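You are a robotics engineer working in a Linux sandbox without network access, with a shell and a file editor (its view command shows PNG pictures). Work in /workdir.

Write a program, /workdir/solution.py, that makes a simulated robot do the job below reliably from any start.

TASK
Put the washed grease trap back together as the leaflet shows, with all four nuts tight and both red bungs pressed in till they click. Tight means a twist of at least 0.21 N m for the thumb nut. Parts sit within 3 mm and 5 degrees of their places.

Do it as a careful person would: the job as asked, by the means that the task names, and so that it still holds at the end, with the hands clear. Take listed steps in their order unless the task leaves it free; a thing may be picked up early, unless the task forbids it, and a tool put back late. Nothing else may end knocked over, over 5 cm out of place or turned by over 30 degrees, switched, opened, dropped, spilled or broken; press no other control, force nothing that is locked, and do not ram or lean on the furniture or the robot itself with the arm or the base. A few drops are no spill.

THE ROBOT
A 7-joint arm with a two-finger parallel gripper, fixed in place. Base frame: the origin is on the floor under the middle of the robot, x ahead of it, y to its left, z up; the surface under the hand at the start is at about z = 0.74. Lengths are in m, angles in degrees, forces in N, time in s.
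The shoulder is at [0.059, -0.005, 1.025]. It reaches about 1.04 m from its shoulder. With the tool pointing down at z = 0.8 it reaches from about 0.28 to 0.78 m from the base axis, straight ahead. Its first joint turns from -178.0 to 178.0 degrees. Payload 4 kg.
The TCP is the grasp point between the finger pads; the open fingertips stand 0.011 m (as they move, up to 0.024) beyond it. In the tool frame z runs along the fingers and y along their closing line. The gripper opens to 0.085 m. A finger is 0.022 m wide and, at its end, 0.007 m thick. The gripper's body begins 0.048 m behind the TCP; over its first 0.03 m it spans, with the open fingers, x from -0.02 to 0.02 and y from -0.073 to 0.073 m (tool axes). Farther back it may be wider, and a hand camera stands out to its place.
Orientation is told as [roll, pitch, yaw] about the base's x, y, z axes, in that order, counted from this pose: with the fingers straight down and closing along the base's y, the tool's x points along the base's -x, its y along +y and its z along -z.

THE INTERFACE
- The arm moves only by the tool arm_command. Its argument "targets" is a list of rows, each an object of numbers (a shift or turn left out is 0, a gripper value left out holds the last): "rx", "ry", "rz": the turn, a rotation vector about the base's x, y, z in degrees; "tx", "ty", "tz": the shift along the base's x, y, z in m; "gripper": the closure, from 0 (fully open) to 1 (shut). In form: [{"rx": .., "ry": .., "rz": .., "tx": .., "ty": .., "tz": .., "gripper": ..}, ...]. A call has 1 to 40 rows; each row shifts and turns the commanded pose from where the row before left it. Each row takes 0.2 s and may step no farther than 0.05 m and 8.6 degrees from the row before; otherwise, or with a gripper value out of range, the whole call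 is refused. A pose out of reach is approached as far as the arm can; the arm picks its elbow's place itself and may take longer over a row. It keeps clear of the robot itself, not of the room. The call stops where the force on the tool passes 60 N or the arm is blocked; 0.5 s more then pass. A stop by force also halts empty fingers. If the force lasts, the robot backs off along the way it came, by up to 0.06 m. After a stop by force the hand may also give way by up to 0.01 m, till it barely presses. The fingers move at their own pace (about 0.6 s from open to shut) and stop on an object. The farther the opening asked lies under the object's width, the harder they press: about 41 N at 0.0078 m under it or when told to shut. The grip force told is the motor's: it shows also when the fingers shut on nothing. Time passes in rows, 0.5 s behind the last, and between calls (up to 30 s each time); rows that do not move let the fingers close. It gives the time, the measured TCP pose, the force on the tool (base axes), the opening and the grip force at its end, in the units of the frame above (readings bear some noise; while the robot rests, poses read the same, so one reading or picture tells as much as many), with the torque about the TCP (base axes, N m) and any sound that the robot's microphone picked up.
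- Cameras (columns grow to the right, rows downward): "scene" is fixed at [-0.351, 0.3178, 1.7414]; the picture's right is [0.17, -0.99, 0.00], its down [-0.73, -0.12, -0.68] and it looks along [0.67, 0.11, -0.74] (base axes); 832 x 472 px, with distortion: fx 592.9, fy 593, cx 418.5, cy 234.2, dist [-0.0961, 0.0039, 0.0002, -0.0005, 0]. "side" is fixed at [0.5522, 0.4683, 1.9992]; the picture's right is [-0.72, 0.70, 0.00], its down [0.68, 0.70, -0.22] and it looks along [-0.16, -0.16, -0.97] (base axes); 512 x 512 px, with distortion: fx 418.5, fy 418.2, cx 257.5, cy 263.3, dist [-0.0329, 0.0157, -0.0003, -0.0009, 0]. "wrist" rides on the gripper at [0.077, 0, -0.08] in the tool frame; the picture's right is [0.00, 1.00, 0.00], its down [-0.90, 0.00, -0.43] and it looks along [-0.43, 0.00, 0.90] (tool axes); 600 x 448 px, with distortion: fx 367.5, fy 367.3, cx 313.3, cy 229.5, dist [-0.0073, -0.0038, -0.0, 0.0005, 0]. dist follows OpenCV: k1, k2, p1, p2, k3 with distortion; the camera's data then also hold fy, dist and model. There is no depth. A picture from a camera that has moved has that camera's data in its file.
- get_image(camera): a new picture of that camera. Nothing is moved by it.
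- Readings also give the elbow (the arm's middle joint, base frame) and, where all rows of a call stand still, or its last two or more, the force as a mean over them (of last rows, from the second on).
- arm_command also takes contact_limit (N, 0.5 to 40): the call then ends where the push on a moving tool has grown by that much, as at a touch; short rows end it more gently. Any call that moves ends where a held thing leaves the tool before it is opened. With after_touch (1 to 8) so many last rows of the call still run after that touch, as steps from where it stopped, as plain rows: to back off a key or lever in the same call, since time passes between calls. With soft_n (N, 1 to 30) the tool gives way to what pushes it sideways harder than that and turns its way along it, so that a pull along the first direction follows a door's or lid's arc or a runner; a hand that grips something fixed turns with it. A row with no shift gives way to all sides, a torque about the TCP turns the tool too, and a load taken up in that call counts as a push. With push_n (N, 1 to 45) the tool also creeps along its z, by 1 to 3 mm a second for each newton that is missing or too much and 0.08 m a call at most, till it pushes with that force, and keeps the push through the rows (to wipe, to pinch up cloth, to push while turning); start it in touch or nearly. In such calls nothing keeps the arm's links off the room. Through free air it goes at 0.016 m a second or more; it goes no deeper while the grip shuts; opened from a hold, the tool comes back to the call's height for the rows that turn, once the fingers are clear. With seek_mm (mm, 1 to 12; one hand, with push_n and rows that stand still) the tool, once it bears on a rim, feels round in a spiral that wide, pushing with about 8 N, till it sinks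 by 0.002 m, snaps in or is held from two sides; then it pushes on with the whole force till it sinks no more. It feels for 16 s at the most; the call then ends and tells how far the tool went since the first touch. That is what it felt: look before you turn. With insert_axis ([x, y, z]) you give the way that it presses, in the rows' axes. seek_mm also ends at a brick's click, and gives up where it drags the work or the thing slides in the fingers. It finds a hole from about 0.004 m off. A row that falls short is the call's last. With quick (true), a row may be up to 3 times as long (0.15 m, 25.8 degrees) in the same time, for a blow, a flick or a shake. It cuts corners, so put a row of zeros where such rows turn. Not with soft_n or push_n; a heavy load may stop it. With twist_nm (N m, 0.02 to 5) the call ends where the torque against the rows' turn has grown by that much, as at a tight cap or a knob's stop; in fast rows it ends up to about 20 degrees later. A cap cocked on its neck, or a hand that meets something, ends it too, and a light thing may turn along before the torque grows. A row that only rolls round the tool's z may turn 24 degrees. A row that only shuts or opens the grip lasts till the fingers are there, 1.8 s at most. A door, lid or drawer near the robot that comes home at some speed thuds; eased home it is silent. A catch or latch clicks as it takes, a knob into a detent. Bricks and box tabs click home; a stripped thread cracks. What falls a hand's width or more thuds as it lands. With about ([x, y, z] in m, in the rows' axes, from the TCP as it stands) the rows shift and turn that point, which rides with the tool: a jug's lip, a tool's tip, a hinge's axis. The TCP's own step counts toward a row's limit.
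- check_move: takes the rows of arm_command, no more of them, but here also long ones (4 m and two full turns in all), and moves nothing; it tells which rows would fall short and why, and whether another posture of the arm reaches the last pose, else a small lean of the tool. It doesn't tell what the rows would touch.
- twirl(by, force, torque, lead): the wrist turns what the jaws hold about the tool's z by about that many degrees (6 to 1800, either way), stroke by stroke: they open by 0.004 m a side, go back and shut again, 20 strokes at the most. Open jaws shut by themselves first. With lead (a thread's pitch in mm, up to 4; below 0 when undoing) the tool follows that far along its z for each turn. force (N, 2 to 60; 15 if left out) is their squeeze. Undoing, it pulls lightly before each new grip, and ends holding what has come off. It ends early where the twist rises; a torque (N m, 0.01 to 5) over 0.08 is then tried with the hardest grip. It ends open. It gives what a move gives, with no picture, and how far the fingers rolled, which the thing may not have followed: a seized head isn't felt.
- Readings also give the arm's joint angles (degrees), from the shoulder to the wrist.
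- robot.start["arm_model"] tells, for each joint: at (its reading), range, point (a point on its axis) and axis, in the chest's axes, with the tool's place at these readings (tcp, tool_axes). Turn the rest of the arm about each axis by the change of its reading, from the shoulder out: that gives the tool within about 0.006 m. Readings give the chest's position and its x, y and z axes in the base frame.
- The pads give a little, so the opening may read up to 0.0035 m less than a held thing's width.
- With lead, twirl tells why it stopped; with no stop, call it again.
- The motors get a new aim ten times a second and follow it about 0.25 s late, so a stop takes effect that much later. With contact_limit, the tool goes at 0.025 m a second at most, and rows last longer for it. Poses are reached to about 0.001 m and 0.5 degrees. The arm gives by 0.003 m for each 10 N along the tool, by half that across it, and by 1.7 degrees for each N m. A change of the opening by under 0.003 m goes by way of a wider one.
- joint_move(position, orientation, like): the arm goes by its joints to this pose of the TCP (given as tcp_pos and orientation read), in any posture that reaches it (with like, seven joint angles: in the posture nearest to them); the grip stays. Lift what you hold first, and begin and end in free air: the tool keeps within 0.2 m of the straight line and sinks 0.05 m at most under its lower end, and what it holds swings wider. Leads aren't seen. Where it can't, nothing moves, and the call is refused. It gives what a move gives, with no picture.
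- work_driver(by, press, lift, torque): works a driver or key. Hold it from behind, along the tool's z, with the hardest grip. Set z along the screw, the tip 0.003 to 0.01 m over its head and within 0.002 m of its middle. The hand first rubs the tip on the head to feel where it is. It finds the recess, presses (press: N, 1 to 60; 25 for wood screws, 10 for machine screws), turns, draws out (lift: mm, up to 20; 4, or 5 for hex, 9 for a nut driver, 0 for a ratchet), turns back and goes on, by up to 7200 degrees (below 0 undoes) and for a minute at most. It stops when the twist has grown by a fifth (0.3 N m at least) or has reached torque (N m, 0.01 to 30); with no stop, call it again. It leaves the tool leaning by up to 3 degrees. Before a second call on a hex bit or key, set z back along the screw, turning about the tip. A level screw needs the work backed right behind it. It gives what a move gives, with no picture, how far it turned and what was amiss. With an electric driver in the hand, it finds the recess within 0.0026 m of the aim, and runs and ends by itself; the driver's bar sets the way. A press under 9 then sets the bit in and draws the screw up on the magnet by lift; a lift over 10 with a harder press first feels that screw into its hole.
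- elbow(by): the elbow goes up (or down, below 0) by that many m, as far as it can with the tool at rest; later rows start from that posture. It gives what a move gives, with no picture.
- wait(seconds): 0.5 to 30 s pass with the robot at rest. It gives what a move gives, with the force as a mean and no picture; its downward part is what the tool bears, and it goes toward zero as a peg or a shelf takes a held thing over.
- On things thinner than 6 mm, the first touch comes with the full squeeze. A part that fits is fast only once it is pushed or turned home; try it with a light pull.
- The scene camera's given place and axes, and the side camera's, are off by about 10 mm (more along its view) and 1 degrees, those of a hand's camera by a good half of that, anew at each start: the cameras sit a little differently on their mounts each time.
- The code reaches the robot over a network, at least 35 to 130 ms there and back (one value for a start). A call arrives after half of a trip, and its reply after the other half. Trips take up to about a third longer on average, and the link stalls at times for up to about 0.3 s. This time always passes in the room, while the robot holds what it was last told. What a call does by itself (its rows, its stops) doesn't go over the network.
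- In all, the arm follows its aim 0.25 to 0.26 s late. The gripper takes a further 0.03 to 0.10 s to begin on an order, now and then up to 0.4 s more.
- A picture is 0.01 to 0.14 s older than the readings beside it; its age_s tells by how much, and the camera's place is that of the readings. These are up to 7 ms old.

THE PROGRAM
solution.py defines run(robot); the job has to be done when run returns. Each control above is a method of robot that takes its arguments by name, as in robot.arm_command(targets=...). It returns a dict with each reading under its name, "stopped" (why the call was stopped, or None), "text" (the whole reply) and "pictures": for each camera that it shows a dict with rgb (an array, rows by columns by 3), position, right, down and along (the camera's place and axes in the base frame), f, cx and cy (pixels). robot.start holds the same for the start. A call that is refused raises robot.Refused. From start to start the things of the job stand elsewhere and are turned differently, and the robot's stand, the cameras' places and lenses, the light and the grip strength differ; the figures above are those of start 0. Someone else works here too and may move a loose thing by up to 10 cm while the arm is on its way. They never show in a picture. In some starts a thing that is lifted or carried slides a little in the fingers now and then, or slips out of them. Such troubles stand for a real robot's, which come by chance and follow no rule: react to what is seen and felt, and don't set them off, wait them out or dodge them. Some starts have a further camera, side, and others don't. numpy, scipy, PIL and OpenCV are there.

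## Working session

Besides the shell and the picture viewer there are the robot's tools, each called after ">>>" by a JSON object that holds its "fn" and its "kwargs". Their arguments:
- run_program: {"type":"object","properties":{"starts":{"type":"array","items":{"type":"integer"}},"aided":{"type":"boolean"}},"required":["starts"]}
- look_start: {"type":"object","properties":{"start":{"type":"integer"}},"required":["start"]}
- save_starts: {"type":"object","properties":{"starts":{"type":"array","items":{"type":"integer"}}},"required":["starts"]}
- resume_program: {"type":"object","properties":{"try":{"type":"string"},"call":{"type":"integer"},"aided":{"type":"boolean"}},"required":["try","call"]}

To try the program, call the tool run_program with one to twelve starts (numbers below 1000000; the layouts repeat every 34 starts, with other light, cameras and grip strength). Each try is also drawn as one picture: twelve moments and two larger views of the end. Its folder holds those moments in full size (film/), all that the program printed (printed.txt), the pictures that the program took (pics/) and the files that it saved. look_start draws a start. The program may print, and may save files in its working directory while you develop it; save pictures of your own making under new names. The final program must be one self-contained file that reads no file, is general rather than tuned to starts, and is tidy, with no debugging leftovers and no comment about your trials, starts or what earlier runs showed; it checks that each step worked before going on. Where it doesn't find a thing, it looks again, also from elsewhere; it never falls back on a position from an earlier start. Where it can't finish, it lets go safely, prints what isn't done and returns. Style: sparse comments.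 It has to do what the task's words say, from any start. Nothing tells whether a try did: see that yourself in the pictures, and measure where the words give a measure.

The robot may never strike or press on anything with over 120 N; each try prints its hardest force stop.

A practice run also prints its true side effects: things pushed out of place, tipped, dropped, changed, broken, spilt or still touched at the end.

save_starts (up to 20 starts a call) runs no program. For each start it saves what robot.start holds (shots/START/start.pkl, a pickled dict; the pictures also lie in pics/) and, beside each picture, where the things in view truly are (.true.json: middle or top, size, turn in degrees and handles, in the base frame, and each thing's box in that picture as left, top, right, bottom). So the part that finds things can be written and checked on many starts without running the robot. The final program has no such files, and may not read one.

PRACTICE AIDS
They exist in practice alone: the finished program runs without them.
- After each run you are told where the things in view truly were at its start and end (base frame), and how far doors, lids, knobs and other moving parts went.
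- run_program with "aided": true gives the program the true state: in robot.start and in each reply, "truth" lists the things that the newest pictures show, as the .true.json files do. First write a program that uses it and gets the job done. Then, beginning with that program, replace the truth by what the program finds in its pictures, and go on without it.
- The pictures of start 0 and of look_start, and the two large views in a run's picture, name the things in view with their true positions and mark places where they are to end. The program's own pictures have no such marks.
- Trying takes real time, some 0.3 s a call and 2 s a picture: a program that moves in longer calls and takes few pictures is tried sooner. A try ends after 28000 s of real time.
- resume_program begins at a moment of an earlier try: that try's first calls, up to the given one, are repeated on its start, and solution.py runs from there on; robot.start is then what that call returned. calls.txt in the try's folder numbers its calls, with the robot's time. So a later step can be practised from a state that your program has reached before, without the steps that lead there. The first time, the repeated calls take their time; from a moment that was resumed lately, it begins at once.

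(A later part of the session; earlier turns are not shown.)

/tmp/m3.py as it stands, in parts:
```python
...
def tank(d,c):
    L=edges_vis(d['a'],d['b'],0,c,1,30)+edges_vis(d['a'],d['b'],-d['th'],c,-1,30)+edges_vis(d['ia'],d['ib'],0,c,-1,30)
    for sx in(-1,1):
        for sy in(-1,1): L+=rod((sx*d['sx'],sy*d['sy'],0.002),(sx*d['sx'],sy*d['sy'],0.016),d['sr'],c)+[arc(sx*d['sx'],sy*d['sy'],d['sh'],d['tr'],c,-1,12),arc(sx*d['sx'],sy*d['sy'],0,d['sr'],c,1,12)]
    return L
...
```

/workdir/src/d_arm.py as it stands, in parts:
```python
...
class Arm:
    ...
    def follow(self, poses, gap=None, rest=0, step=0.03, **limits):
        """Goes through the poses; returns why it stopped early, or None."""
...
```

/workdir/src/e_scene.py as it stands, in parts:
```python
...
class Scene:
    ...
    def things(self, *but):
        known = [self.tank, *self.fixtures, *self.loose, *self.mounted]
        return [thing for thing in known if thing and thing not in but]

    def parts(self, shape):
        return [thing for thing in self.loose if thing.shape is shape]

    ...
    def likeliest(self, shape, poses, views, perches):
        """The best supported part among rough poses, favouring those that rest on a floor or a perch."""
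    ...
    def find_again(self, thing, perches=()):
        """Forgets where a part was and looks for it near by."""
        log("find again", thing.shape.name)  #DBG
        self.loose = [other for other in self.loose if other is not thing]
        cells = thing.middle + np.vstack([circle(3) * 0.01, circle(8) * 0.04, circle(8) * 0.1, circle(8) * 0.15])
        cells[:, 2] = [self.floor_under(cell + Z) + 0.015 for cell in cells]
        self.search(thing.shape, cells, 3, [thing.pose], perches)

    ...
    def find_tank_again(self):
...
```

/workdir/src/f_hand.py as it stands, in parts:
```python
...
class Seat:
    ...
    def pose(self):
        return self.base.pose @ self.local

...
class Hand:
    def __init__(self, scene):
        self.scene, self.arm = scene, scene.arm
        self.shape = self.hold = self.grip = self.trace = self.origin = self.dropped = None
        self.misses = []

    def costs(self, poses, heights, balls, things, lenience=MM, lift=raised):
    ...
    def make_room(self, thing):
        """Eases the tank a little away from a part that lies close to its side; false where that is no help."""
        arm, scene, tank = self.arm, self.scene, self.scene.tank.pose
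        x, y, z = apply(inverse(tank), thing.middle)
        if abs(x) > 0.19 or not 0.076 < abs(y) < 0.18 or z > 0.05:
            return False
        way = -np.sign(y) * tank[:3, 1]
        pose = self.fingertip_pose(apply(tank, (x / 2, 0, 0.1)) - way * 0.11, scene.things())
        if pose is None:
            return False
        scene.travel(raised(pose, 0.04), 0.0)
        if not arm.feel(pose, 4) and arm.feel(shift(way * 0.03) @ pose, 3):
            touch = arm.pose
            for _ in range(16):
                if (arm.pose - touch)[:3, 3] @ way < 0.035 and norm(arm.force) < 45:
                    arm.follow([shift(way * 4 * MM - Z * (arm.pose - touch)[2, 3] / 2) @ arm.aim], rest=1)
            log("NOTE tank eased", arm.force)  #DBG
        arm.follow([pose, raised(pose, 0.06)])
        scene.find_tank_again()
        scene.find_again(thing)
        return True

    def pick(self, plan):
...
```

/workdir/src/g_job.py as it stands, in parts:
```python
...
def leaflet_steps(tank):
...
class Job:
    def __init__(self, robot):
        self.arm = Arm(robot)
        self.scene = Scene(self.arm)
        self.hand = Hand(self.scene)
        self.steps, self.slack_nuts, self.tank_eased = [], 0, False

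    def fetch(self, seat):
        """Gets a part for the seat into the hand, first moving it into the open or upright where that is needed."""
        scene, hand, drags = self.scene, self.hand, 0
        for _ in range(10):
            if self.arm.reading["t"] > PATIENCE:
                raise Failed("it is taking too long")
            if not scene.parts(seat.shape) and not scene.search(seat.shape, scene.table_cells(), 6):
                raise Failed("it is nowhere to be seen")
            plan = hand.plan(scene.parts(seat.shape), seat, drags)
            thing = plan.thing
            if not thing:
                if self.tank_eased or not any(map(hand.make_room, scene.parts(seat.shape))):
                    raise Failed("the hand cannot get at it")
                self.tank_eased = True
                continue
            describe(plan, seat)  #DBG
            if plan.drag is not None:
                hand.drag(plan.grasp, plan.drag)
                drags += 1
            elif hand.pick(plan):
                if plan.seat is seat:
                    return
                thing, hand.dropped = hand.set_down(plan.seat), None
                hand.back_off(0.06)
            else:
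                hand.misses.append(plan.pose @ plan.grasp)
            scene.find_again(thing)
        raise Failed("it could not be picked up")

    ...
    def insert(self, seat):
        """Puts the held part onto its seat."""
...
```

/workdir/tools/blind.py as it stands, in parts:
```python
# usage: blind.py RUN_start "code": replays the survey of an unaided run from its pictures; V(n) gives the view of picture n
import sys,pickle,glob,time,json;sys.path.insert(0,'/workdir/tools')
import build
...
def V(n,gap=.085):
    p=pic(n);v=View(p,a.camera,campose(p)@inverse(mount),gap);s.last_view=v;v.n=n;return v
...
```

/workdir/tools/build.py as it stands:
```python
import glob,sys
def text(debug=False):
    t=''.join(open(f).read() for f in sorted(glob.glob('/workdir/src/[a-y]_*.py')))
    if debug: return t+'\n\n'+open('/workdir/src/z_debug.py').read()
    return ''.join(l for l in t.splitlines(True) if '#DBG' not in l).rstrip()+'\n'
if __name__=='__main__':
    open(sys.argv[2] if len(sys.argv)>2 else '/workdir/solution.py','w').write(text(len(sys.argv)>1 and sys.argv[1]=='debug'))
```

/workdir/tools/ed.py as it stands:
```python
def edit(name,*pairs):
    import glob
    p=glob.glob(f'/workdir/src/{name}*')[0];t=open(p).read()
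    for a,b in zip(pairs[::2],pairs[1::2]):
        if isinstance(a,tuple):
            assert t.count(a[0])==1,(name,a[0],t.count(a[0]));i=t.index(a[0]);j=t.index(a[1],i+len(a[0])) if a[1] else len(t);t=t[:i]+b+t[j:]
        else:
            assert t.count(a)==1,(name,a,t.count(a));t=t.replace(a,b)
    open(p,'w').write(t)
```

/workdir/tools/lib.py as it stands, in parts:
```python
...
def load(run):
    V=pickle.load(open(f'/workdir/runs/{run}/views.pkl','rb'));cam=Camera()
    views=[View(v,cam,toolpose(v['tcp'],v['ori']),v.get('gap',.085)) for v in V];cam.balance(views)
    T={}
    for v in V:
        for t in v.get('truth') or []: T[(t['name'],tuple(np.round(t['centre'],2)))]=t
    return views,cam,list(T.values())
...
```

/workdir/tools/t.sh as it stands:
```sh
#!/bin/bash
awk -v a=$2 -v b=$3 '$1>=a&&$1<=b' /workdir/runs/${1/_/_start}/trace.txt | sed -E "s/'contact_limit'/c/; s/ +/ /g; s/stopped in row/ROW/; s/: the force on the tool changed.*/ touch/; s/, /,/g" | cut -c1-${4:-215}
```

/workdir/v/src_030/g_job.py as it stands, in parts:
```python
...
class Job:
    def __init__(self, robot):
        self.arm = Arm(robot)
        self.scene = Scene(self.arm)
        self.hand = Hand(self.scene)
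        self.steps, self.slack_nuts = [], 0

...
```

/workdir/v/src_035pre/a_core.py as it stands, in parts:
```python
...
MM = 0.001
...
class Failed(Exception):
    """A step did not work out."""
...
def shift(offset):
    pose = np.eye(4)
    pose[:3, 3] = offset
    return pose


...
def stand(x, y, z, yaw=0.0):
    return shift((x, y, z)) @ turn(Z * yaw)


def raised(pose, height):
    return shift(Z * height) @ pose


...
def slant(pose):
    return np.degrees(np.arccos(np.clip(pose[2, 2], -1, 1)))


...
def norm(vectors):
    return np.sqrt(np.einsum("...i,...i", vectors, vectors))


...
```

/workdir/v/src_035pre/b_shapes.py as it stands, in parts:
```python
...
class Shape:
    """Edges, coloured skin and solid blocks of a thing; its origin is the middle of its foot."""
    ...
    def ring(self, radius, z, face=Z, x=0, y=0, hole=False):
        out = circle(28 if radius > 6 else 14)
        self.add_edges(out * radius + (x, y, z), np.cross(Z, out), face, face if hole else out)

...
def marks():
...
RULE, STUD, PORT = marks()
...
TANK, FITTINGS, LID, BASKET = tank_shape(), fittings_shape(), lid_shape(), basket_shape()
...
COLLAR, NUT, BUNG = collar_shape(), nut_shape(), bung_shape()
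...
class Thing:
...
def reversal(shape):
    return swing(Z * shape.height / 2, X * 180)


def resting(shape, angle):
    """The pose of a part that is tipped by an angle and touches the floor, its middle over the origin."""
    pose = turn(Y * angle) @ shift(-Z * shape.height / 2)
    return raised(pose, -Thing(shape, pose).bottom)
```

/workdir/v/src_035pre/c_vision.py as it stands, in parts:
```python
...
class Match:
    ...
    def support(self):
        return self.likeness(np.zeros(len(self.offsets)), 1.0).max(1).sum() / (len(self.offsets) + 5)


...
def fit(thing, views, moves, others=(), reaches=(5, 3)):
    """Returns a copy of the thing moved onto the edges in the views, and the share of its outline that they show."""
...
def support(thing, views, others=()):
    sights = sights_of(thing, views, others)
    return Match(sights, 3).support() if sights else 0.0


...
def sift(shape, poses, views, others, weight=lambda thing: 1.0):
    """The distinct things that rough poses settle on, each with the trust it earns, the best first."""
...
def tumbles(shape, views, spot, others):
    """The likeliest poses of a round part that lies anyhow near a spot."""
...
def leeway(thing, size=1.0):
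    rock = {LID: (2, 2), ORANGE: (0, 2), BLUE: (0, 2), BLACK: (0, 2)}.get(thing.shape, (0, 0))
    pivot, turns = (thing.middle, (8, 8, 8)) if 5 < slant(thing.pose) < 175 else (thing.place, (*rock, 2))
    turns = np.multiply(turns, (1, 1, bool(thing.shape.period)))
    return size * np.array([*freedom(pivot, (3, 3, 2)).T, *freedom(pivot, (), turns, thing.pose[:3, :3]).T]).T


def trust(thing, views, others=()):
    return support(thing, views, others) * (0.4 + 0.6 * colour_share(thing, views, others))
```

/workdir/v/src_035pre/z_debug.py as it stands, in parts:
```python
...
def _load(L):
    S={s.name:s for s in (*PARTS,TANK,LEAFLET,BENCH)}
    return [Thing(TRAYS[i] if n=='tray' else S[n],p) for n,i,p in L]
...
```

```bash
cd /workdir && tools/t.sh 035_73 876 935 | cut -c1-170; grep -A25 "tank eased" runs/035_start73/printed.txt | cut -c1-170; tail -45 runs/036_start107/calls.txt | tr '\n' ';'
```

```text
876 1554.3 n1 p[0.4423,0.6073,0.8949] miss[-0.3 -0.1 -0.2] [-0.1 -0. -0. ] F[-0.75 -1.04 0.21] T[-0.12,0.12,0.02] g27.5/32 j[ 52 71 -20 13 12 95 78] 
877 1557.0 n20 {'twist_nm': 0.44} p[0.4407,0.6079,0.8932] miss[ 1.8 -0.5 -1.9] [-0.3 0.1 76.9] F[-0.1 0.1 -0.4] T[-0.03,0.1,0.0] g27.2/38 j[ 52 62 -14 33 9 79 32] ROW 9: 
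878 1558.0 n1 p[0.4407,0.607,0.8934] miss[ 0. -0.9 0.2] [0. 0. 0.] F[ 0.17 0.25 -0.84] T[-0.02,0.04,0.02] g37.9/0 j[ 52 62 -14 34 9 78 33] 
879 1560.1 n8 p[0.4426,0.6072,0.8951] miss[-0.1 -0.1 -0.1] [-0.1 -0.1 -0.1] F[-0.12 -0.05 0.6 ] T[0.03,0.02,-0.02] g37.9/0 j[ 52 71 -20 13 12 95 78] 
880 1561.9 n6 p[0.4409,0.6074,0.9645] miss[-1.6 0.4 -0.6] [ 0. 0. -0.1] F[-0.17 -0.15 0.6 ] T[0.0,0.01,-0.02] g37.9/0 j[ 52 65 -20 14 11 96 77] 
882 1595.5 n15 p[0.61,0.5221,0.9056] miss[ 0.7 -1.5 -0.5] [-0.3 0.1 -0.1] F[0.27 0.3 0.02] T[0.0,-0.01,-0.01] g0.1/30 j[41 60 -7 37 5 68 5] 
883 1597.9 n3 {c: 4} p[0.6093,0.5234,0.8665] miss[-0. -0.2 0.4] [-0.3 0.1 -0.1] F[0.7 0. 0.1] T[0.03,0.01,0.04] g0.1/30 j[41 61 -7 41 5 63 5] 
884 1599.6 n3 {c: 3} p[0.5956,0.5082,0.8671] miss[7.4 5.9 1. ] [-0.3 0.1 -0.1] F[1.5 0.5 0.3] T[-0.01,0.0,-0.01] g0.1/30 j[40 58 -7 49 5 58 5] ROW 2 touch
885 1600.6 n2 p[0.5952,0.5081,0.8686] miss[3.2 2. 2.5] [ 0.3 -0.5 -0.2] F[ 6. 4.6 -0.3] T[0.01,-0.06,-0.02] g0.1/29 j[40 57 -7 51 5 56 4] 
886 1601.6 n2 p[0.5951,0.508,0.8689] miss[5.9 4.7 3.6] [ 0.5 -0.8 -0.2] F[10.7 9.7 -1. ] T[0.13,-0.08,-0.03] g0.1/30 j[40 56 -7 52 5 56 4] 
887 1602.5 n2 p[0.594,0.5054,0.8701] miss[7.6 5. 5.7] [ 0.8 -1.3 -0.2] F[15.6 13.1 0.7] T[0.12,-0.17,-0.05] g0.1/30 j[40 55 -7 53 6 54 4] 
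888 1603.5 n2 p[0.5924,0.4997,0.8704] miss[8.8 2.1 7.5] [ 0.6 -1.1 -0.3] F[12.9 6.6 2. ] T[0.07,-0.12,-0.01] g0.1/30 j[39 55 -7 55 6 54 4] 
889 1604.5 n2 p[0.5918,0.4982,0.8707] miss[11. 3.5 9.4] [ 0.9 -1.5 -0.4] F[16.8 11.4 3.4] T[0.13,-0.17,-0.02] g0.1/30 j[39 54 -7 56 6 52 4] 
890 1605.4 n2 p[0.591,0.4965,0.8706] miss[13. 4.6 11.1] [ 1.2 -1.7 -0.5] F[19.8 12.6 5. ] T[0.14,-0.17,-0.01] g0.1/30 j[39 54 -7 57 6 51 4] 
891 1606.4 n2 p[0.5888,0.4917,0.8706] miss[13.6 2.7 12.9] [ 0.9 -1.7 -0.5] F[16.6 8.2 7.7] T[0.07,-0.14,0.02] g0.1/30 j[39 53 -7 58 6 51 4] 
892 1607.4 n2 p[0.5887,0.4916,0.8707] miss[16.4 5.4 14.7] [ 1.3 -2.1 -0.5] F[21.3 13.7 7.8] T[0.17,-0.17,0.0] g0.1/30 j[39 53 -7 60 6 50 4] 
893 1608.3 n2 p[0.5849,0.486,0.8706] miss[15.4 2.7 16.4] [ 1.1 -2. -0.6] F[18.7 7.9 9.8] T[0.05,-0.14,-0.03] g0.1/30 j[39 52 -7 61 6 49 4] 
894 1609.3 n2 p[0.5848,0.4859,0.8707] miss[18.1 5.4 18.3] [ 1.4 -2.3 -0.6] F[23.2 11.8 10.9] T[0.11,-0.23,-0.04] g0.1/30 j[39 52 -7 62 6 48 4] 
895 1610.2 n2 p[0.5827,0.4836,0.8708] miss[18.8 5.9 20.2] [ 1.8 -2.5 -0.6] F[24.8 15.2 11.3] T[0.17,-0.16,-0.02] g0.1/30 j[39 51 -7 64 6 47 4] 
896 1611.2 n2 p[0.579,0.4787,0.8708] miss[17.9 3.9 22. ] [ 1.5 -2.5 -0.6] F[21.6 9.2 15. ] T[0.06,-0.15,0.01] g0.1/30 j[38 50 -7 65 6 46 4] 
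897 1612.2 n2 p[0.5789,0.4786,0.8709] miss[20.6 6.6 24. ] [ 1.8 -2.8 -0.7] F[27.6 15.2 16.1] T[0.13,-0.19,-0.02] g0.1/30 j[38 50 -7 66 6 46 4] 
898 1613.1 n2 p[0.5788,0.4785,0.8709] miss[23.3 9.4 25.9] [ 2.2 -3.3 -0.7] F[27.9 13.3 15.4] T[0.16,-0.23,-0.03] g0.1/30 j[38 50 -7 67 6 44 4] 
899 1614.6 n2 p[0.5787,0.4785,0.8708] miss[26. 12.2 27.7] [ 2.7 -3.9 -0.7] F[ 1.3 1.7 -0.5] T[0.03,-0.01,0.0] g0.1/30 j[38 49 -7 68 6 43 4] ROW 2: the arm was blocked (ha
900 1615.6 n2 p[0.5782,0.4782,0.8711] miss[2.3 2.5 2.1] [ 0.4 -0.3 -0.1] F[5.4 5.2 0. ] T[0.06,-0.08,0.0] g0.1/30 j[38 49 -7 69 6 42 4] 
901 1617.0 n4 p[0.6096,0.5254,0.9261] miss[0.3 1.8 0. ] [-0.1 -0.1 -0.2] F[-0.5 0. 0.1] T[0.0,0.01,0.0] g0.1/30 j[41 60 -7 33 5 71 5] 
902 1620.4 n13 p[0.4709,0.4089,1.0797] miss[ 1.8 -0.3 0.7] [0. 0.3 0. ] F[ 0.01 -0.22 0.02] T[0.02,0.03,-0.03] g85.1/0 j[ 29 22 -17 80 -1 56 17] 
904 1623.0 n9 p[0.5139,0.3001,1.0422] miss[-1.6 0.6 0.3] [ 0. 0.1 -0. ] F[-0.22 -0.24 -0.14] T[0.01,-0.01,0.0] g85.1/0 j[-22 36 -54 90 -18 50 79] 
907 1628.9 n12 p[0.6114,0.4514,0.927] miss[ 1. -1. -0.6] [0.1 0. 0.1] F[ 0.33 0.35 -0.43] T[-0.01,-0.04,-0.01] g85.1/0 j[ 42 46 15 66 -29 49 42] 
909 1631.5 n9 p[0.6405,0.3621,0.9942] miss[-0.1 0. 0. ] [ 0.1 -0.1 -0. ] F[ 0. -0.3 0.07] T[-0.01,0.0,0.03] g85.1/0 j[ 11 46 -7 64 -44 64 93] 
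911 1633.8 n6 p[0.6422,0.3751,0.922] miss[0.5 0.7 0.5] [ 0.1 -0.1 -0. ] F[ 0.15 0.21 -0.52] T[0.0,-0.02,-0.01] g85.1/0 j[ 11 51 -9 68 -45 57 99] 
913 1652.9 n13 p[0.6422,0.5125,0.8123] miss[-1.5 -0. -0.7] [0. 0.1 0.2] F[ 0.25 -0.11 -0.21] T[0.0,-0.01,-0.01] g0.0/30 j[ 39 72 12 26 -24 72 49] 
914 1654.9 n3 {c: 4} p[0.6429,0.5127,0.7865] miss[-0.8 0.2 -0.5] [0. 0.1 0.2] F[-0.05 0.43 -0.01] T[-0.01,0.0,-0.01] g0.0/30 j[ 39 73 12 28 -24 69 50] 
915 1656.1 n3 {c: 4} p[0.6444,0.5116,0.7868] miss[ 0.7 -0.9 -0.2] [ 0. 0.1 -0.3] F[ 0.02 -0.14 0.32] T[0.0,-0.02,0.0] g0.0/29 j[ 39 74 12 28 -24 69 50] 
916 1657.2 n3 {c: 4} p[0.6444,0.5126,0.7875] miss[0.7 0.1 0.5] [ 0. 0.1 -0.3] F[-0.03 -0.08 -0.29] T[0.0,-0.03,0.02] g0.0/30 j[ 39 74 12 27 -24 69 49] 
917 1658.4 n3 {c: 4} p[0.6442,0.5121,0.7872] miss[ 0.5 -0.4 0.2] [0. 0.1 0.2] F[-0.14 -0.17 0.04] T[-0.02,0.05,-0.04] g0.0/30 j[ 39 74 12 27 -24 69 50] 
918 1659.5 n3 {c: 4} p[0.6441,0.5122,0.7874] miss[ 0.4 -0.3 0.4] [0. 0.1 0.2] F[-0.14 -0.4 -0.2 ] T[-0.03,-0.01,-0.02] g0.0/30 j[ 39 74 12 27 -24 69 50] 
919 1660.8 n2 {c: 2.5} p[0.644,0.5134,0.7805] miss[0.3 0.9 3.5] [-0.1 -0.4 -0.3] F[-0.1 0.3 0.8] T[-0.03,0.01,0.0] g0.0/30 j[ 40 74 12 28 -24 67 50] ROW 2 touch
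920 1662.0 n3 {'push_n': 4} p[0.6447,0.5137,0.7807] miss[0.9 1.2 0.2] [ 0. -0.4 -0.3] F[-0.86 -0.11 2.96] T[-0.06,0.01,-0.02] g0.0/30 j[ 40 74 12 28 -24 68 50] 
921 1664.1 n8 {'push_n': 4} p[0.654,0.5334,0.7809] miss[ 0.9 -0.6 0.2] [-0.2 0.2 -0. ] F[-1.2 -0.9 3.9] T[-0.11,0.05,0.0] g0.0/30 j[ 39 82 13 9 -24 77 44] 
922 1665.9 n6 p[0.6527,0.534,0.8387] miss[-0.9 0.5 -2.2] [ 0.3 -0. -0. ] F[ 0.11 -0.19 -0.08] T[0.03,0.01,-0.01] g0.0/30 j[ 39 74 12 16 -23 76 45] 
923 1668.5 n9 p[0.611,0.453,0.9263] miss[ 1.3 -0.1 -1.3] [ 0. -0.1 0.2] F[ 0.1 -0.39 0.05] T[-0.01,0.0,-0.01] g85.3/0 j[ 41 45 12 66 -26 49 40] 
925 1671.1 n9 p[0.6387,0.3632,0.9921] miss[-0.9 0.3 -2. ] [ 0.2 -0.2 -0. ] F[ 0.14 -0.27 0.05] T[0.03,0.04,0.02] g85.3/0 j[ 9 46 -11 64 -40 63 92] 
927 1673.6 n7 p[0.6505,0.3922,0.9218] miss[-0.9 -0.5 0.1] [ 0.2 -0.2 -0. ] F[ 0.06 0.04 -0.08] T[0.03,0.02,0.01] g85.3/0 j[ 11 53 -12 64 -41 56 95] 
929 1680.9 n12 p[0.655,0.5191,0.8291] miss[ 0.4 -1.9 0.3] [-0. 0. -0.1] F[-0.29 0. -0.28] T[-0.03,0.04,-0.01] g45.4/0 j[ 36 74 7 21 -24 74 51] 
931 1683.1 n4 {c: 4} p[0.6542,0.5234,0.7996] miss[0.7 1.5 0.7] [-0. 0. -0.1] F[ 0.08 -0.06 -0.02] T[0.02,0.0,0.0] g45.4/0 j[ 36 75 7 22 -24 70 52] 
933 1685.4 n4 {c: 4} p[0.6526,0.5225,0.769] miss[0.1 0.7 0.1] [-0. 0. -0.1] F[-0.09 -0.1 0.08] T[0.04,0.04,0.01] g45.4/0 j[ 36 76 6 26 -24 66 53] 
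935 1686.7 n3 {c: 4} p[0.6526,0.5225,0.7691] miss[0.1 0.7 0.2] [-0. 0. -0.1] F[ 0.13 0.25 -0.16] T[0.03,-0.01,0.02] g45.4/0 j[ 36 76 6 26 -24 66 53] 
900 v119 1616s NOTE tank eased [5.4 5.2 0.000]
905 v121 1623s tank again [-18.3 -19.5 0.000] [0.072 0.701 0.303 0.2]
905 v121 1623s find again nut
910 v123 1632s tray moved [-0.803 -0.783 0.000] 0.718
910 v123 1632s tray moved [-2.59 -1.99 0.000] 0.627
910 v123 1632s likeliest nut 2 0.689 [0.643 0.508 0.747] 0.000 <err -0.3 0.1 0.4 t0>
910 v123 1632s examine [0.643 0.508 0.747]
912 v124 1634s likeliest nut 2 0.716 [0.642 0.507 0.748] 5.5 <err -0.8 -0.9 1.4 t0>
912 v124 1634s NOTE chosen DRAG 29.5 [8.42 20.3 0.000] [0.642 0.507 0.748] 5.5
922 v124 1666s find again nut
926 v126 1671s likeliest nut 2 0.681 [0.653 0.527 0.748] 0.000 <err -0.2 -0.5 1.4 t0>
926 v126 1671s examine [0.653 0.527 0.748]
928 v127 1674s likeliest nut 2 0.709 [0.652 0.526 0.748] 3.84 <err -0.6 -0.8 1.2 t0>
928 v127 1674s chosen 13.8 tilt -21 [5.95 0.000 27.8] 45.5 [0.652 0.526 0.748] 3.84
930 v128 1681s refine nut [-0.001 0.66 0.146] 3.84 0.722 <err -0.6 -0.1 1.3 t0>
932 v129 1683s refine nut [0.060 -0.207 0.000] 3.84 0.697 <err -0.5 -0.3 1.3 t0>
934 v130 1685s refine nut [0.030 -0.018 0.000] 3.84 0.647 <err -0.5 -0.4 1.3 t0>
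937 v131 1688s grip 28 34.2 42 <err 0.2 -0.3 0.3 t1>
941 v132 1696s in hand [0.005 -0.021 0.004] 0.197 0.779 0.779 <err -0.5 -0.4 1.2 t3>
941 v132 1696s track [0.2 0.631] 1.01 0.732 0.623
941 v132 1696s mark [0.053 2.61 0.000] 0.688
944 v132 1701s nut touch [0.319 -0.562 7.51] 150 <err -0.5 0.5 1.3 t0>
947 v132 1708s pull [4.15 3.42 -8.32] 0.000 <err -0.8 0.5 1.0 t0>
953 v133 1720s centre [0.244 0.137 0.000] 0.736 <err 0.4 0.6 1.0 t0>
960 v133 1734s stroke 0.14 240 False [-2.4 -2.6 1.1] 27.4 7.21 <err 0.4 0.6 2.0 t0>
964 v133 1750s stroke 0.14 240 False [0.6 -3.7 0.1] 27.6 6.38 <err -0.6 0.6 2.1 t0>
964 1767.4 s arm_command;965 1768.4 s arm_command;966 1772.4 s arm_command;967 1774.2 s arm_command;968 1774.3 s get_image;969 1807.9 s arm_command;970 1810.3 s arm_command;971 1812.1 s arm_command;972 1813.1 s arm_command;973 1814.1 s arm_command;974 1815.1 s arm_command;975 1816.1 s arm_command;976 1817.1 s arm_command;977 1818.1 s arm_command;978 1819.1 s arm_command;979 1820.1 s arm_command;980 1821.1 s arm_command;981 1822.1 s arm_command;982 1823.1 s arm_command;983 1824.1 s arm_command;984 1825.6 s arm_command;985 1826.6 s arm_command;986 1827.6 s arm_command;987 1828.6 s arm_command;988 1830.1 s arm_command;989 1833.5 s arm_command;990 1833.5 s get_image;991 1836.2 s arm_command;992 1836.3 s get_image;993 1840.7 s arm_command;994 1840.8 s get_image;995 1843.5 s arm_command;996 1843.6 s get_image;997 1846.8 s arm_command;998 1846.9 s get_image;999 1854.0 s arm_command;1000 1854.1 s get_image;1001 1887.5 s arm_command;1002 1887.6 s get_image;1003 1890.1 s arm_command;1004 1890.2 s get_image;1005 1892.9 s elbow;1006 1894.7 s arm_command;1007 1894.8 s get_image;1008 1927.0 s arm_command;
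```

```bash
cd /workdir && export OMP_NUM_THREADS=1 OPENBLAS_NUM_THREADS=1 && cat > /tmp/e.py <<'EOF'
import sys; sys.path.insert(0,'/workdir/tools')
from ed import edit
edit('f_', '''        self.misses = []
''','''        self.misses, self.tank_eased = [], 0.0
''','''        if abs(x) > 0.19 or not 0.076 < abs(y) < 0.18 or z > 0.05:
''','''        length = min(0.035, 0.04 - self.tank_eased)
        if abs(x) > 0.19 or not 0.076 < abs(y) < 0.18 or z > 0.05 or length < 5 * MM:
''','''                if (arm.pose - touch)[:3, 3] @ way < 0.035 and norm(arm.force) < 45:
                    arm.follow([shift(way * 4 * MM - Z * (arm.pose - touch)[2, 3] / 2) @ arm.aim], rest=1)
''','''                gone = (arm.pose - touch)[:3, 3]
                if gone @ way < length and norm(arm.force) < 45:
                    arm.follow([shift(way * 4 * MM + Z * (0.5 * MM * arm.force[2] - gone[2] / 2)) @ arm.aim], rest=1)
''','''        scene.find_tank_again()
        scene.find_again(thing)
''','''        scene.find_tank_again()
        self.tank_eased += max(8 * MM, norm(scene.tank.place - tank[:3, 3]))
        scene.find_again(thing)
''')
edit('g_','''self.steps, self.slack_nuts, self.tank_eased = [], 0, False''','''self.steps, self.slack_nuts = [], 0''',
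'''                if self.tank_eased or not any(map(hand.make_room, scene.parts(seat.shape))):
                    raise Failed("the hand cannot get at it")
                self.tank_eased = True
''','''                if not any(map(hand.make_room, scene.parts(seat.shape))):
                    raise Failed("the hand cannot get at it")
''')
EOF
python3 /tmp/e.py; cat > /tmp/t2.py <<'EOF'
o=pickle.load(open('/tmp/103.pkl','rb'));a.camera.offset,a.camera.white=o[:2];s.tank=Thing(TANK,o[2]);s.fixtures=_load(o[3]);s.bench=s.fixtures[0];a.facing=0
steps=leaflet_steps(s.tank)
s.loose=[Thing(BUNG,stand(.363,.139,.744))]
s.mounted=[Thing(k.shape,k.pose) for k in steps[:13]]
W={n:V(n) for n in (460,463,469,471,473,475,480,655,657,659,663,678,689,697,699,701,706,710,731)}
print({n:round(norm(v.pose[:3,3]-(.379,.112,.75)),2) for n,v in W.items()})
for ns in [(460,463),(469,471),(469,471,473),(655,657),(657,659),(655,657,659),(699,701),(697,699,701),(460,469),(463,469),(678,689),(706,710),(480,469)]:
    vs=[W[n] for n in ns];r=[]
    for ang in (0,180):
        best=max((t for dz in (0,.004,.002) for t in sift(NUT,[stand(.379,.112,.74+dz)@resting(NUT,ang)],vs,s.things())),key=second);r+=[round(best[1],3),round((best[0].bottom-.744)/MM,1)]
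    t,sc=s.likeliest(NUT,tumbles(NUT,vs,np.array([.379,.112,.744]),s.things()),vs,())
    print(ns,r,round(slant(t.pose)),round(sc,3))
EOF
python3 tools/blind.py 036_103 "$(cat /tmp/t2.py)" 2>&1 | grep -v likeliest | tail -40 | cut -c1-260; sed -n 1,120p src/b_shapes.py
```

```text
{460: np.float64(0.39), 463: np.float64(0.39), 469: np.float64(0.32), 471: np.float64(0.3), 473: np.float64(0.4), 475: np.float64(0.39), 480: np.float64(0.34), 655: np.float64(0.39), 657: np.float64(0.32), 659: np.float64(0.31), 663: np.float64(0.47), 678: np.
(460, 463) [np.float64(0.781), np.float64(-2.7), np.float64(0.818), np.float64(0.5)] 178 0.818
(469, 471) [np.float64(0.74), np.float64(-2.7), np.float64(0.714), np.float64(0.3)] 177 0.735
(469, 471, 473) [np.float64(0.679), np.float64(-2.7), np.float64(0.643), np.float64(0.4)] 177 0.65
(655, 657) [np.float64(0.732), np.float64(-1.9), np.float64(0.681), np.float64(0.8)] 3 0.724
(657, 659) [np.float64(0.783), np.float64(-3.1), np.float64(0.785), np.float64(0.3)] 178 0.801
(655, 657, 659) [np.float64(0.767), np.float64(-2.3), np.float64(0.747), np.float64(0.9)] 177 0.755
(699, 701) [np.float64(0.798), np.float64(-3.8), np.float64(0.777), np.float64(-0.8)] 178 0.781
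(697, 699, 701) [np.float64(0.76), np.float64(-3.1), np.float64(0.775), np.float64(0.7)] 180 0.775
(460, 469) [np.float64(0.782), np.float64(-2.2), np.float64(0.788), np.float64(0.7)] 178 0.793
(463, 469) [np.float64(0.776), np.float64(-2.9), np.float64(0.777), np.float64(-0.1)] 178 0.778
(678, 689) [np.float64(0.729), np.float64(-3.3), np.float64(0.821), np.float64(0.4)] 179 0.829
(706, 710) [np.float64(0.732), np.float64(-3.9), np.float64(0.782), np.float64(-0.1)] 179 0.792
(480, 469) [np.float64(0.781), np.float64(-2.1), np.float64(0.756), np.float64(-0.8)] 5 0.781
time 38.492398262023926
# ---------------------------------------------------------------- shapes (drawn in mm)

class Shape:
    """Edges, coloured skin and solid blocks of a thing; its origin is the middle of its foot."""

    def __init__(self, name, level=0, period=180, colour=None):
        self.name, self.level, self.period, self.colour = name, level * MM, period, colour
        self.edges = np.zeros((0, 13))  # point, tangent, two face normals, radius of a round flank
        self.skin = np.zeros((0, 6))    # point, normal
        self.solids = np.zeros((0, 7))  # middle, half size, corner radius

    def add_edges(self, points, tangents, face, other, radius=0.0):
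        columns = np.broadcast_arrays(points * MM, tangents, face, other)
        self.edges = np.vstack([self.edges, np.c_[np.hstack(columns), np.full(len(points), radius * MM)]])

    def paint(self, points, normals):
        self.skin = np.vstack([self.skin, np.hstack(np.broadcast_arrays(np.asarray(points) * MM, normals))])

    def line(self, a, b, face=Z, other=Z, step=6, radius=0.0):
        a, b = np.array(a, float), np.array(b, float)
        count = max(2, round(norm(b - a) / step))
        points = a + np.outer((np.arange(count) + 0.5) / count, b - a)
        self.add_edges(points, unit(b - a), face, other, radius)

    def rod(self, a, b, radius, step=4):
        for side in (radius, -radius):
            self.line(a, b, 0 * Z, 0 * Z, step, side)

    def frame(self, hx, hy, z, face=Z, corner=0, step=6):
        for out, along, away, half in ((X, Y, hx, hy), (-X, Y, hx, hy), (Y, X, hy, hx), (-Y, X, hy, hx)):
            middle = out * away + Z * z
            self.line(middle - along * (half - corner), middle + along * (half - corner), face, out, step)

    def ring(self, radius, z, face=Z, x=0, y=0, hole=False):
        out = circle(28 if radius > 6 else 14)
        self.add_edges(out * radius + (x, y, z), np.cross(Z, out), face, face if hole else out)

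    def block(self, hx, hy, z0, z1, x=0, y=0, corner=0):
        solid = np.array([x, y, (z0 + z1) / 2, hx, hy, (z1 - z0) / 2, corner])
        self.solids = np.vstack([self.solids, solid * MM])

    def drum(self, radius, z0, z1, x=0, y=0, painted=True, ends=(-1, 1)):
        for end in ends:
            self.ring(radius, z1 if end > 0 else z0, end * Z, x, y)
        self.rod((x, y, z0), (x, y, z1), radius)
        self.block(radius, radius, z0, z1, x, y, radius)
        for share in (0.3, 0.7) if painted else ():
            self.paint(circle(12) * radius + (x, y, z0 + share * (z1 - z0)), circle(12))

    def disc(self, radius, z, face=Z):
        self.paint(circle(12) * radius + Z * z, face)

    def height(self):
        return (self.solids[:, 2] + self.solids[:, 5]).max(initial=0)

    def extent(self):
        return norm(np.abs(self.solids[:, :3]) + self.solids[:, 3:6]).max()

    @property
    def balls(self):
        return np.vstack([np.c_[self.edges[::2, :3], np.abs(self.edges[::2, 12])], np.zeros(4)])


def circle(count):
    angles = np.arange(count) * 2 * np.pi / count
    return np.c_[np.cos(angles), np.sin(angles), np.zeros(count)]


def grid(*axes):
    return np.array(list(itertools.product(*axes)), float)


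RIM = 117
STUDS = grid((-143.5, 143.5), (-55.2, 55.2))
PORTS = (-88.1, 88.1)
SLOTS = {"black": -47, "blue": 4, "orange": 51}
SOCKETS = {"cartridge": -21.7, "standpipe": 89.9}
LEAFLET_RULES = (0, 8, 96, 184)
LEAFLET_LEAN = shift(Z * 3 * MM) @ turn(-61 * Y)


def tank_shape():
    shape = Shape("tank", RIM, colour="dark")
    shape.frame(156, 83, RIM)
    shape.frame(156, 83, RIM - 3, -Z)
    shape.frame(127.4, 72.5, RIM)
    shape.paint(grid((-142, 142), range(-40, 41, 10), [RIM]), Z)
    for x, y in STUDS:
        shape.rod((x, y, RIM + 3), (x, y, RIM + 18), 4)
        shape.block(4, 4, RIM, RIM + 19.3, x, y, 4)
    for side in (-1, 1):
        shape.block(14.2, 83, RIM - 5, RIM, x=side * 141.8)
        shape.block(156, 5.15, RIM - 5, RIM, y=side * 77.85)
        shape.block(2, 76.7, 0, RIM, x=side * 129.6)
        shape.block(131.6, 2, 0, RIM, y=side * 74.7)
        shape.block(54, 5, 0, 100, x=2, y=side * 68.5)
    shape.block(131.6, 76.7, 0, 7)
    shape.block(15, 15, 7, 24, SOCKETS["cartridge"], 0, 15)
    shape.block(20, 20, 7, 24, SOCKETS["standpipe"], 0, 20)
    shape.block(15, 18, 78, 112, x=-146)
    shape.block(15, 20, 8, 50, x=146)
    return shape


def fittings_shape():
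    """The sockets and rails, which tell the tank's two ends apart."""
    shape = Shape("fittings")
    for x, radius in ((SOCKETS["cartridge"], 15), (SOCKETS["standpipe"], 20)):
        shape.ring(radius, 24, x=x)
        shape.ring(radius - 2.5, 24, x=x)
    for x, offset, side in itertools.product(SLOTS.values(), (-3, 3), (-1, 1)):
        shape.line((x + offset, side * 63, 20), (x + offset, side * 63, 90), -side * Y, -side * Y, 10)
    return shape


def lid_shape():
    shape = Shape("lid", 3, colour="pale")
    shape.frame(156, 83, 3)
```

```bash
cd /workdir && export OMP_NUM_THREADS=1 OPENBLAS_NUM_THREADS=1 && cat > /tmp/t3.py <<'EOF'
o=pickle.load(open('/tmp/103.pkl','rb'));a.camera.offset,a.camera.white=o[:2];s.tank=Thing(TANK,o[2]);s.fixtures=_load(o[3]);s.bench=s.fixtures[0];a.facing=0
steps=leaflet_steps(s.tank)
s.loose=[Thing(BUNG,stand(.363,.139,.744))]
s.mounted=[Thing(k.shape,k.pose) for k in steps[:13]]
HUB=Shape('hub');HUB.ring(8.5,0,-Z)
def test(p,sets,gap=.085):
  for ns in sets:
    vs=[V(n,gap) for n in ns];r=[]
    for ang in (0,180):
        c=[t for dz in (0,) for t in sift(NUT,[stand(*p)@resting(NUT,ang)],vs,s.things())]
        if not c: break
        best=max(c,key=second);r+=[round(float(best[1]),3),round(float(best[0].bottom-p[2])/MM,1)]
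    else: print(ns,r,'hub %.2f'%support(Thing(HUB,best[0].pose),vs,s.things()),[round(float(support(Thing(HUB,best[0].pose),[v],s.things())),2) for v in vs])
test((.379,.112,.744),[(460,463),(469,471),(469,471,473),(655,657),(657,659),(699,701),(697,699,701),(460,469),(463,469),(678,689),(706,710),(480,469)])
print()
test((.374,-.121,.744),[(460,463),(463,473),(473,475),(475,480),(460,480),(463,478),(480,482)])
test((.374,-.121,.744),[(482,484),(484,486)],.045)
test((.271,-.043,.740),[(460,463),(463,467),(467,473),(473,475),(467,475)])
s.mounted=[]
test((.325,.037,.744),[(7,10),(10,12),(12,15),(15,17),(17,20),(25,27),(27,31),(31,38)])
EOF
python3 tools/blind.py 036_103 "$(cat /tmp/t3.py)" 2>&1 | grep -v likeliest | tail -40 | cut -c1-260; sed -n 222,345p src/b_shapes.py
```

```text
(460, 463) [0.777, -1.8, 0.818, 0.5] hub 0.70 [0.67, 0.63]
(469, 471) [0.74, -2.3, 0.714, 0.3] hub 0.64 [0.57, 0.6]
(469, 471, 473) [0.679, -2.4, 0.643, 0.4] hub 0.62 [0.57, 0.62, 0.47]
(655, 657) [0.724, -1.1, 0.681, 0.8] hub 0.60 [0.55, 0.57]
(657, 659) [0.773, -2.1, 0.785, 0.3] hub 0.70 [0.58, 0.71]
(699, 701) [0.786, -3.0, 0.771, -0.5] hub 0.68 [0.59, 0.67]
(697, 699, 701) [0.744, -2.5, 0.775, 0.7] hub 0.68 [0.58, 0.56, 0.67]
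(460, 469) [0.781, -1.8, 0.788, 0.7] hub 0.68 [0.69, 0.57]
(463, 469) [0.773, -2.6, 0.777, -0.1] hub 0.65 [0.64, 0.57]
(678, 689) [0.729, -3.3, 0.821, 0.4] hub 0.70 [0.64, 0.65]
(706, 710) [0.731, -3.9, 0.782, -0.1] hub 0.69 [0.65, 0.63]
(480, 469) [0.777, -1.1, 0.742, 0.0] hub 0.63 [0.61, 0.55]

(460, 463) [0.811, 0.4, 0.478, 3.8] hub 0.14 [0.04, 0.22]
(463, 473) [0.835, 0.8, 0.54, 5.1] hub 0.13 [0.22, 0.01]
(473, 475) [0.815, 0.6, 0.55, 4.9] hub 0.19 [0.01, 0.33]
(475, 480) [0.819, -0.4, 0.537, 2.9] hub 0.29 [0.37, 0.17]
(460, 480) [0.814, 0.9, 0.448, 4.4] hub 0.09 [0.05, 0.11]
(463, 478) [0.798, -0.3, 0.549, 3.0] hub 0.35 [0.25, 0.39]
(480, 482) [0.777, 1.2, 0.353, 1.7] hub 0.04 [0.05, 0.03]
(482, 484) [0.831, -0.3, 0.274, 1.6] hub 0.03 [0.02, 0.03]
(484, 486) [0.81, -0.2, 0.26, 1.2] hub 0.03 [0.03, 0.03]
(460, 463) [0.682, 0.4, 0.375, 3.3] hub 0.12 [0.04, 0.19]
(463, 467) [0.709, 1.0, 0.328, 4.1] hub 0.05 [0.09, 0.01]
(467, 473) [0.778, -0.2, 0.377, 1.0] hub 0.01 [0.01, 0.01]
(473, 475) [0.751, 0.8, 0.451, 4.8] hub 0.10 [0.01, 0.19]
(467, 475) [0.702, 0.7, 0.42, 5.0] hub 0.20 [0.09, 0.25]
(7, 10) [0.821, -0.2, 0.534, -0.2] hub 0.01 [0.0, 0.01]
(10, 12) [0.853, 1.0, 0.515, 2.7] hub 0.01 [0.0, 0.02]
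(12, 15) [0.833, -0.4, 0.533, 0.1] hub 0.03 [0.03, 0.0]
(15, 17) [0.847, -0.3, 0.567, -0.2] hub 0.02 [0.0, 0.02]
(17, 20) [0.629, 0.1, 0.406, 2.0] hub 0.03 [0.03, 0.03]
time 3.319967746734619
def tray_shape(hy):
    shape = Shape("tray", 13.5, colour="green")
    shape.frame(170.5, hy, 13.5, corner=15, step=12)
    shape.paint(grid(range(-150, 151, 30), (12 - hy, hy - 12), [4]), Z)
    shape.block(170.5, hy, 0, 4)
    for side in (-1, 1):
        shape.block(1.5, hy, 0, 14, x=side * 169)
        shape.block(170.5, 1.5, 0, 14, y=side * (hy - 1.5))
    return shape


def bench_shape():
    """The table, from the middle of its front edge, with the wall at its right."""
    shape = Shape("bench", 0, 360)
    shape.line((0, -600, 0), (0, 600, 0), step=15)
    for y in (-600, 600):
        shape.line((0, y, 0), (450, y, 0), step=15)
    shape.block(400, 600, -40, 0, x=400)
    shape.block(1000, 100, -700, 1500, x=400, y=-700)
    return shape


def leaflet_shape():
    """The board with its printed grid, x running up from its foot."""
    shape = Shape("leaflet")
    for x in LEAFLET_RULES:
        shape.line((x, -200, 0), (x, 200, 0), step=12)
    for y in (-210, -201, -100, 0, 100, 201, 210):
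        shape.line((96 if y == -100 else 8, y, 0), (270, y, 0), step=12)
    shape.block(152, 212, -4, 0, x=150)
    return shape


def fingertips_shape():
    """The open fingertips' edges in the tool's frame."""
    shape = Shape("fingertips")
    for side, (a, b) in itertools.product(grid([1], (-1, 1), [1]), (
            ((9.4, 44, 8.68), (9.4, 48, 8.68)), ((-6, 43.25, 11), (7, 43.25, 11)), ((11, 44.2, -6), (11, 44.2, 6)),
            ((11, 49.2, 3), (11, 49.2, 7)), ((-11, 42.77, -7), (-11, 42.77, 5)))):
        shape.line(a * side, b * side, 0 * Z, 0 * Z, norm(np.subtract(a, b)) / 25)
    return shape


def marks():
    rule, stud, port = Shape("rule"), Shape("stud", period=0), Shape("port", period=0)
    rule.line((0, -200, 0), (0, 200, 0))
    stud.rod((0, 0, RIM + 4), (0, 0, RIM + 18.4), 3.9, 1)
    stud.block(3.9, 3.9, RIM, RIM + 19, corner=3.9)
    stud.ring(3.1, RIM + 19.3)
    stud.ring(3.9, RIM + 18.4)
    for radius in (12.9, 16.5):
        port.ring(radius, RIM + 8)
    return rule, stud, port


BENCH, LEAFLET, FINGERTIPS = bench_shape(), leaflet_shape(), fingertips_shape()
RULE, STUD, PORT = marks()
TRAYS = [tray_shape(hy) for hy in (125.5, 115, 62.8)]
TANK, FITTINGS, LID, BASKET = tank_shape(), fittings_shape(), lid_shape(), basket_shape()
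STANDPIPE, CARTRIDGE, BELL = standpipe_shape(), cartridge_shape(), bell_shape()
COLLAR, NUT, BUNG = collar_shape(), nut_shape(), bung_shape()
ORANGE = baffle_shape("orange", [(71, 102), (71, 0), (47, 0), (47, 32)])
BLUE = baffle_shape("blue", [(20, 102), (20, 60), (71, 60), (71, 0)])
BLACK = baffle_shape("black", [(71, 102), (71, 0)])


class Thing:
    def __init__(self, shape, pose):
        self.shape, self.pose = shape, pose

    @property
    def place(self):
        return self.pose[:3, 3]

    @property
    def middle(self):
        return apply(self.pose, Z * self.shape.height / 2)

    def spans(self):
        """The lowest and the highest point of each block."""
        solids, up = self.shape.solids, self.pose[2, :3]
        half = (solids[:, 3:6] - solids[:, 6:] * (1, 1, 0)) @ np.abs(up) + solids[:, 6] * norm(up[:2])
        middle = apply(self.pose, solids[:, :3])[:, 2]
        return middle - half, middle + half

    @property
    def bottom(self):
        return self.spans()[0].min()

    def distance(self, points, above=-1.0):
        """Signed distance of points from those blocks of the thing that reach above a height."""
        solids = self.shape.solids
        over = np.abs(apply(inverse(self.pose), points)[..., None, :] - solids[:, :3]) - solids[:, 3:6]

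        def corner(a, b):
            return np.hypot(np.maximum(a, 0), np.maximum(b, 0)) + np.minimum(np.maximum(a, b), 0)

        radius = solids[:, 6]
        distances = corner(corner(over[..., 0] + radius, over[..., 1] + radius) - radius, over[..., 2])
        return distances.min(-1, initial=1.0, where=self.spans()[1] > np.asarray(above)[..., None])

    def hides(self, points, eye):
        solids, back = self.shape.solids, inverse(self.pose)
        start = apply(back, points)[:, None] - solids[:, :3]
        ray = ((eye - points) @ self.pose[:3, :3])[:, None] + 1e-9
        half = solids[:, 3:6] - 0.8 * MM
        sides = (-half - start) / ray, (half - start) / ray
        enter, leave = np.minimum(*sides).max(-1), np.maximum(*sides).min(-1)
        square = (ray[..., :2] ** 2).sum(-1)
        nearest = np.clip(-(start * ray)[..., :2].sum(-1) / square, np.maximum(enter, 0), leave)
        within = norm(start[..., :2] + nearest[..., None] * ray[..., :2]) < half[:, 0]
        return ((leave > np.maximum(enter, 0)) & (enter < 1) & (within | (solids[:, 6] == 0))).any(-1)


def reversal(shape):
    return swing(Z * shape.height / 2, X * 180)


def resting(shape, angle):
    """The pose of a part that is tipped by an angle and touches the floor, its middle over the origin."""
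    pose = turn(Y * angle) @ shift(-Z * shape.height / 2)
    return raised(pose, -Thing(shape, pose).bottom)
```

```bash
cd /workdir && export OMP_NUM_THREADS=1 OPENBLAS_NUM_THREADS=1 && cat > /tmp/e.py <<'EOF'
import sys; sys.path.insert(0,'/workdir/tools')
from ed import edit
edit('b_', '''    rule, stud, port = Shape("rule"), Shape("stud", period=0), Shape("port", period=0)
''','''    rule, stud, port, hub = Shape("rule"), Shape("stud", period=0), Shape("port", period=0), Shape("hub", period=0)
''','''    return rule, stud, port
''','''    hub.ring(8.5, 0, -Z)
    return rule, stud, port, hub
''','RULE, STUD, PORT = marks()','RULE, STUD, PORT, HUB = marks()')
edit('c_','''            found.append((thing, trust(thing, views, others) * weight(thing)))
''','''            if shape is NUT and slant(thing.pose) < 20:
                thing = hub_up(thing, views, others) or thing
            found.append((thing, trust(thing, views, others) * weight(thing)))
''','''def tumbles(''','''def hub_up(nut, views, others):
    """The nut turned over, if the views show its hub on top; its other edges look alike either way up."""
    upturned, _ = fit(Thing(NUT, raised(nut.pose, 2.5 * MM) @ reversal(NUT)), views, leeway(nut), others)
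    return upturned if support(Thing(HUB, upturned.pose), views, others) > 0.48 else None


def tumbles(''')
EOF
python3 /tmp/e.py; python3 tools/blind.py 036_103 "$(cat /tmp/t2.py)" 2>&1 | grep -v likeliest | tail -14 | sed 's/np.float64//g'| cut -c1-260 &
python3 tools/blind.py 036_107 "
s.survey()
" 2>&1 | grep -i "nut\|Error\|line" | cut -c1-160; wait; sed -i 's/^HUB=.*//' /tmp/t3.py;  python3 tools/blind.py 036_103 "$(cat /tmp/t3.py)" 2>&1 | tail -34 | cut -c1-60 | paste - -
```

```text
0 v-1 0s spot nut [0.427 0.157 0.748] 0.000 0.799 <?>
0 v-1 0s spot nut [0.444 0.35 0.752] 0.000 0.792 <?>
0 v-1 0s spot nut [0.302 0.455 0.752] 0.000 0.63 <?>
0 v-1 0s spot nut [0.644 0.507 0.751] 0.000 0.435 <?>
0 v-1 0s spot nut [0.643 0.509 0.747] 0.000 0.444 <?>
0 v-1 0s spot nut [0.643 0.509 0.747] 0.000 0.444 <?>
0 v-1 0s spot nut [0.643 0.508 0.748] 0.000 0.634 <?>
(460, 463) [(0.82), (0.6), (0.818), (0.5)] 180 0.82
(469, 471) [(0.714), (0.3), (0.714), (0.3)] 176 0.745
(469, 471, 473) [(0.642), (0.4), (0.643), (0.4)] 177 0.65
(655, 657) [(0.682), (1.0), (0.681), (0.8)] 176 0.724
(657, 659) [(0.785), (0.3), (0.785), (0.3)] 178 0.801
(655, 657, 659) [(0.747), (0.9), (0.747), (0.9)] 176 0.757
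(699, 701) [(0.779), (-0.7), (0.777), (-0.8)] 178 0.784
(697, 699, 701) [(0.771), (0.6), (0.775), (0.7)] 178 0.784
(460, 469) [(0.788), (0.7), (0.788), (0.7)] 177 0.796
(463, 469) [(0.778), (-0.3), (0.777), (-0.1)] 176 0.79
(678, 689) [(0.823), (0.3), (0.821), (0.4)] 179 0.829
(706, 710) [(0.783), (-0.2), (0.782), (-0.1)] 179 0.792
(480, 469) [(0.748), (0.1), (0.756), (-0.8)] 176 0.775
time 38.67707324028015
(460, 463) [0.82, 0.6, 0.818, 0.5] hub 0.70 [0.67, 0.63]	(469, 471) [0.714, 0.3, 0.714, 0.3] hub 0.64 [0.57, 0.6]
(469, 471, 473) [0.642, 0.4, 0.643, 0.4] hub 0.62 [0.57, 0.6	(655, 657) [0.681, 1.1, 0.681, 0.8] hub 0.60 [0.55, 0.57]
(657, 659) [0.785, 0.3, 0.785, 0.3] hub 0.70 [0.58, 0.71]	(699, 701) [0.773, -0.6, 0.771, -0.5] hub 0.68 [0.59, 0.67]
(697, 699, 701) [0.771, 0.6, 0.775, 0.7] hub 0.68 [0.58, 0.5	(460, 469) [0.788, 0.8, 0.788, 0.7] hub 0.68 [0.69, 0.57]
(463, 469) [0.777, -0.1, 0.777, -0.1] hub 0.65 [0.64, 0.57]	(678, 689) [0.823, 0.3, 0.821, 0.4] hub 0.70 [0.64, 0.65]
(706, 710) [0.783, -0.2, 0.782, -0.1] hub 0.69 [0.65, 0.63]	(480, 469) [0.739, 0.4, 0.742, 0.0] hub 0.63 [0.61, 0.55]
	(460, 463) [0.811, 0.4, 0.478, 3.8] hub 0.14 [0.04, 0.22]
(463, 473) [0.835, 0.8, 0.54, 5.1] hub 0.13 [0.22, 0.01]	(473, 475) [0.815, 0.6, 0.55, 4.9] hub 0.19 [0.01, 0.33]
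(475, 480) [0.819, -0.4, 0.537, 2.9] hub 0.29 [0.37, 0.17]	(460, 480) [0.814, 0.9, 0.448, 4.4] hub 0.09 [0.05, 0.11]
(463, 478) [0.798, -0.3, 0.549, 3.0] hub 0.35 [0.25, 0.39]	(480, 482) [0.777, 1.2, 0.353, 1.7] hub 0.04 [0.05, 0.03]
(482, 484) [0.831, -0.3, 0.274, 1.6] hub 0.03 [0.02, 0.03]	(484, 486) [0.81, -0.2, 0.26, 1.2] hub 0.03 [0.03, 0.03]
(460, 463) [0.682, 0.4, 0.375, 3.3] hub 0.12 [0.04, 0.19]	(463, 467) [0.709, 1.0, 0.328, 4.1] hub 0.05 [0.09, 0.01]
(467, 473) [0.778, -0.2, 0.377, 1.0] hub 0.01 [0.01, 0.01]	(473, 475) [0.751, 0.8, 0.451, 4.8] hub 0.10 [0.01, 0.19]
(467, 475) [0.702, 0.7, 0.42, 5.0] hub 0.20 [0.09, 0.25]	(7, 10) [0.821, -0.2, 0.534, -0.2] hub 0.01 [0.0, 0.01]
(10, 12) [0.853, 1.0, 0.515, 2.7] hub 0.01 [0.0, 0.02]	(12, 15) [0.833, -0.4, 0.533, 0.1] hub 0.03 [0.03, 0.0]
(15, 17) [0.847, -0.3, 0.567, -0.2] hub 0.02 [0.0, 0.02]	(17, 20) [0.629, 0.1, 0.406, 2.0] hub 0.03 [0.03, 0.03]
time 3.442925453186035	
```

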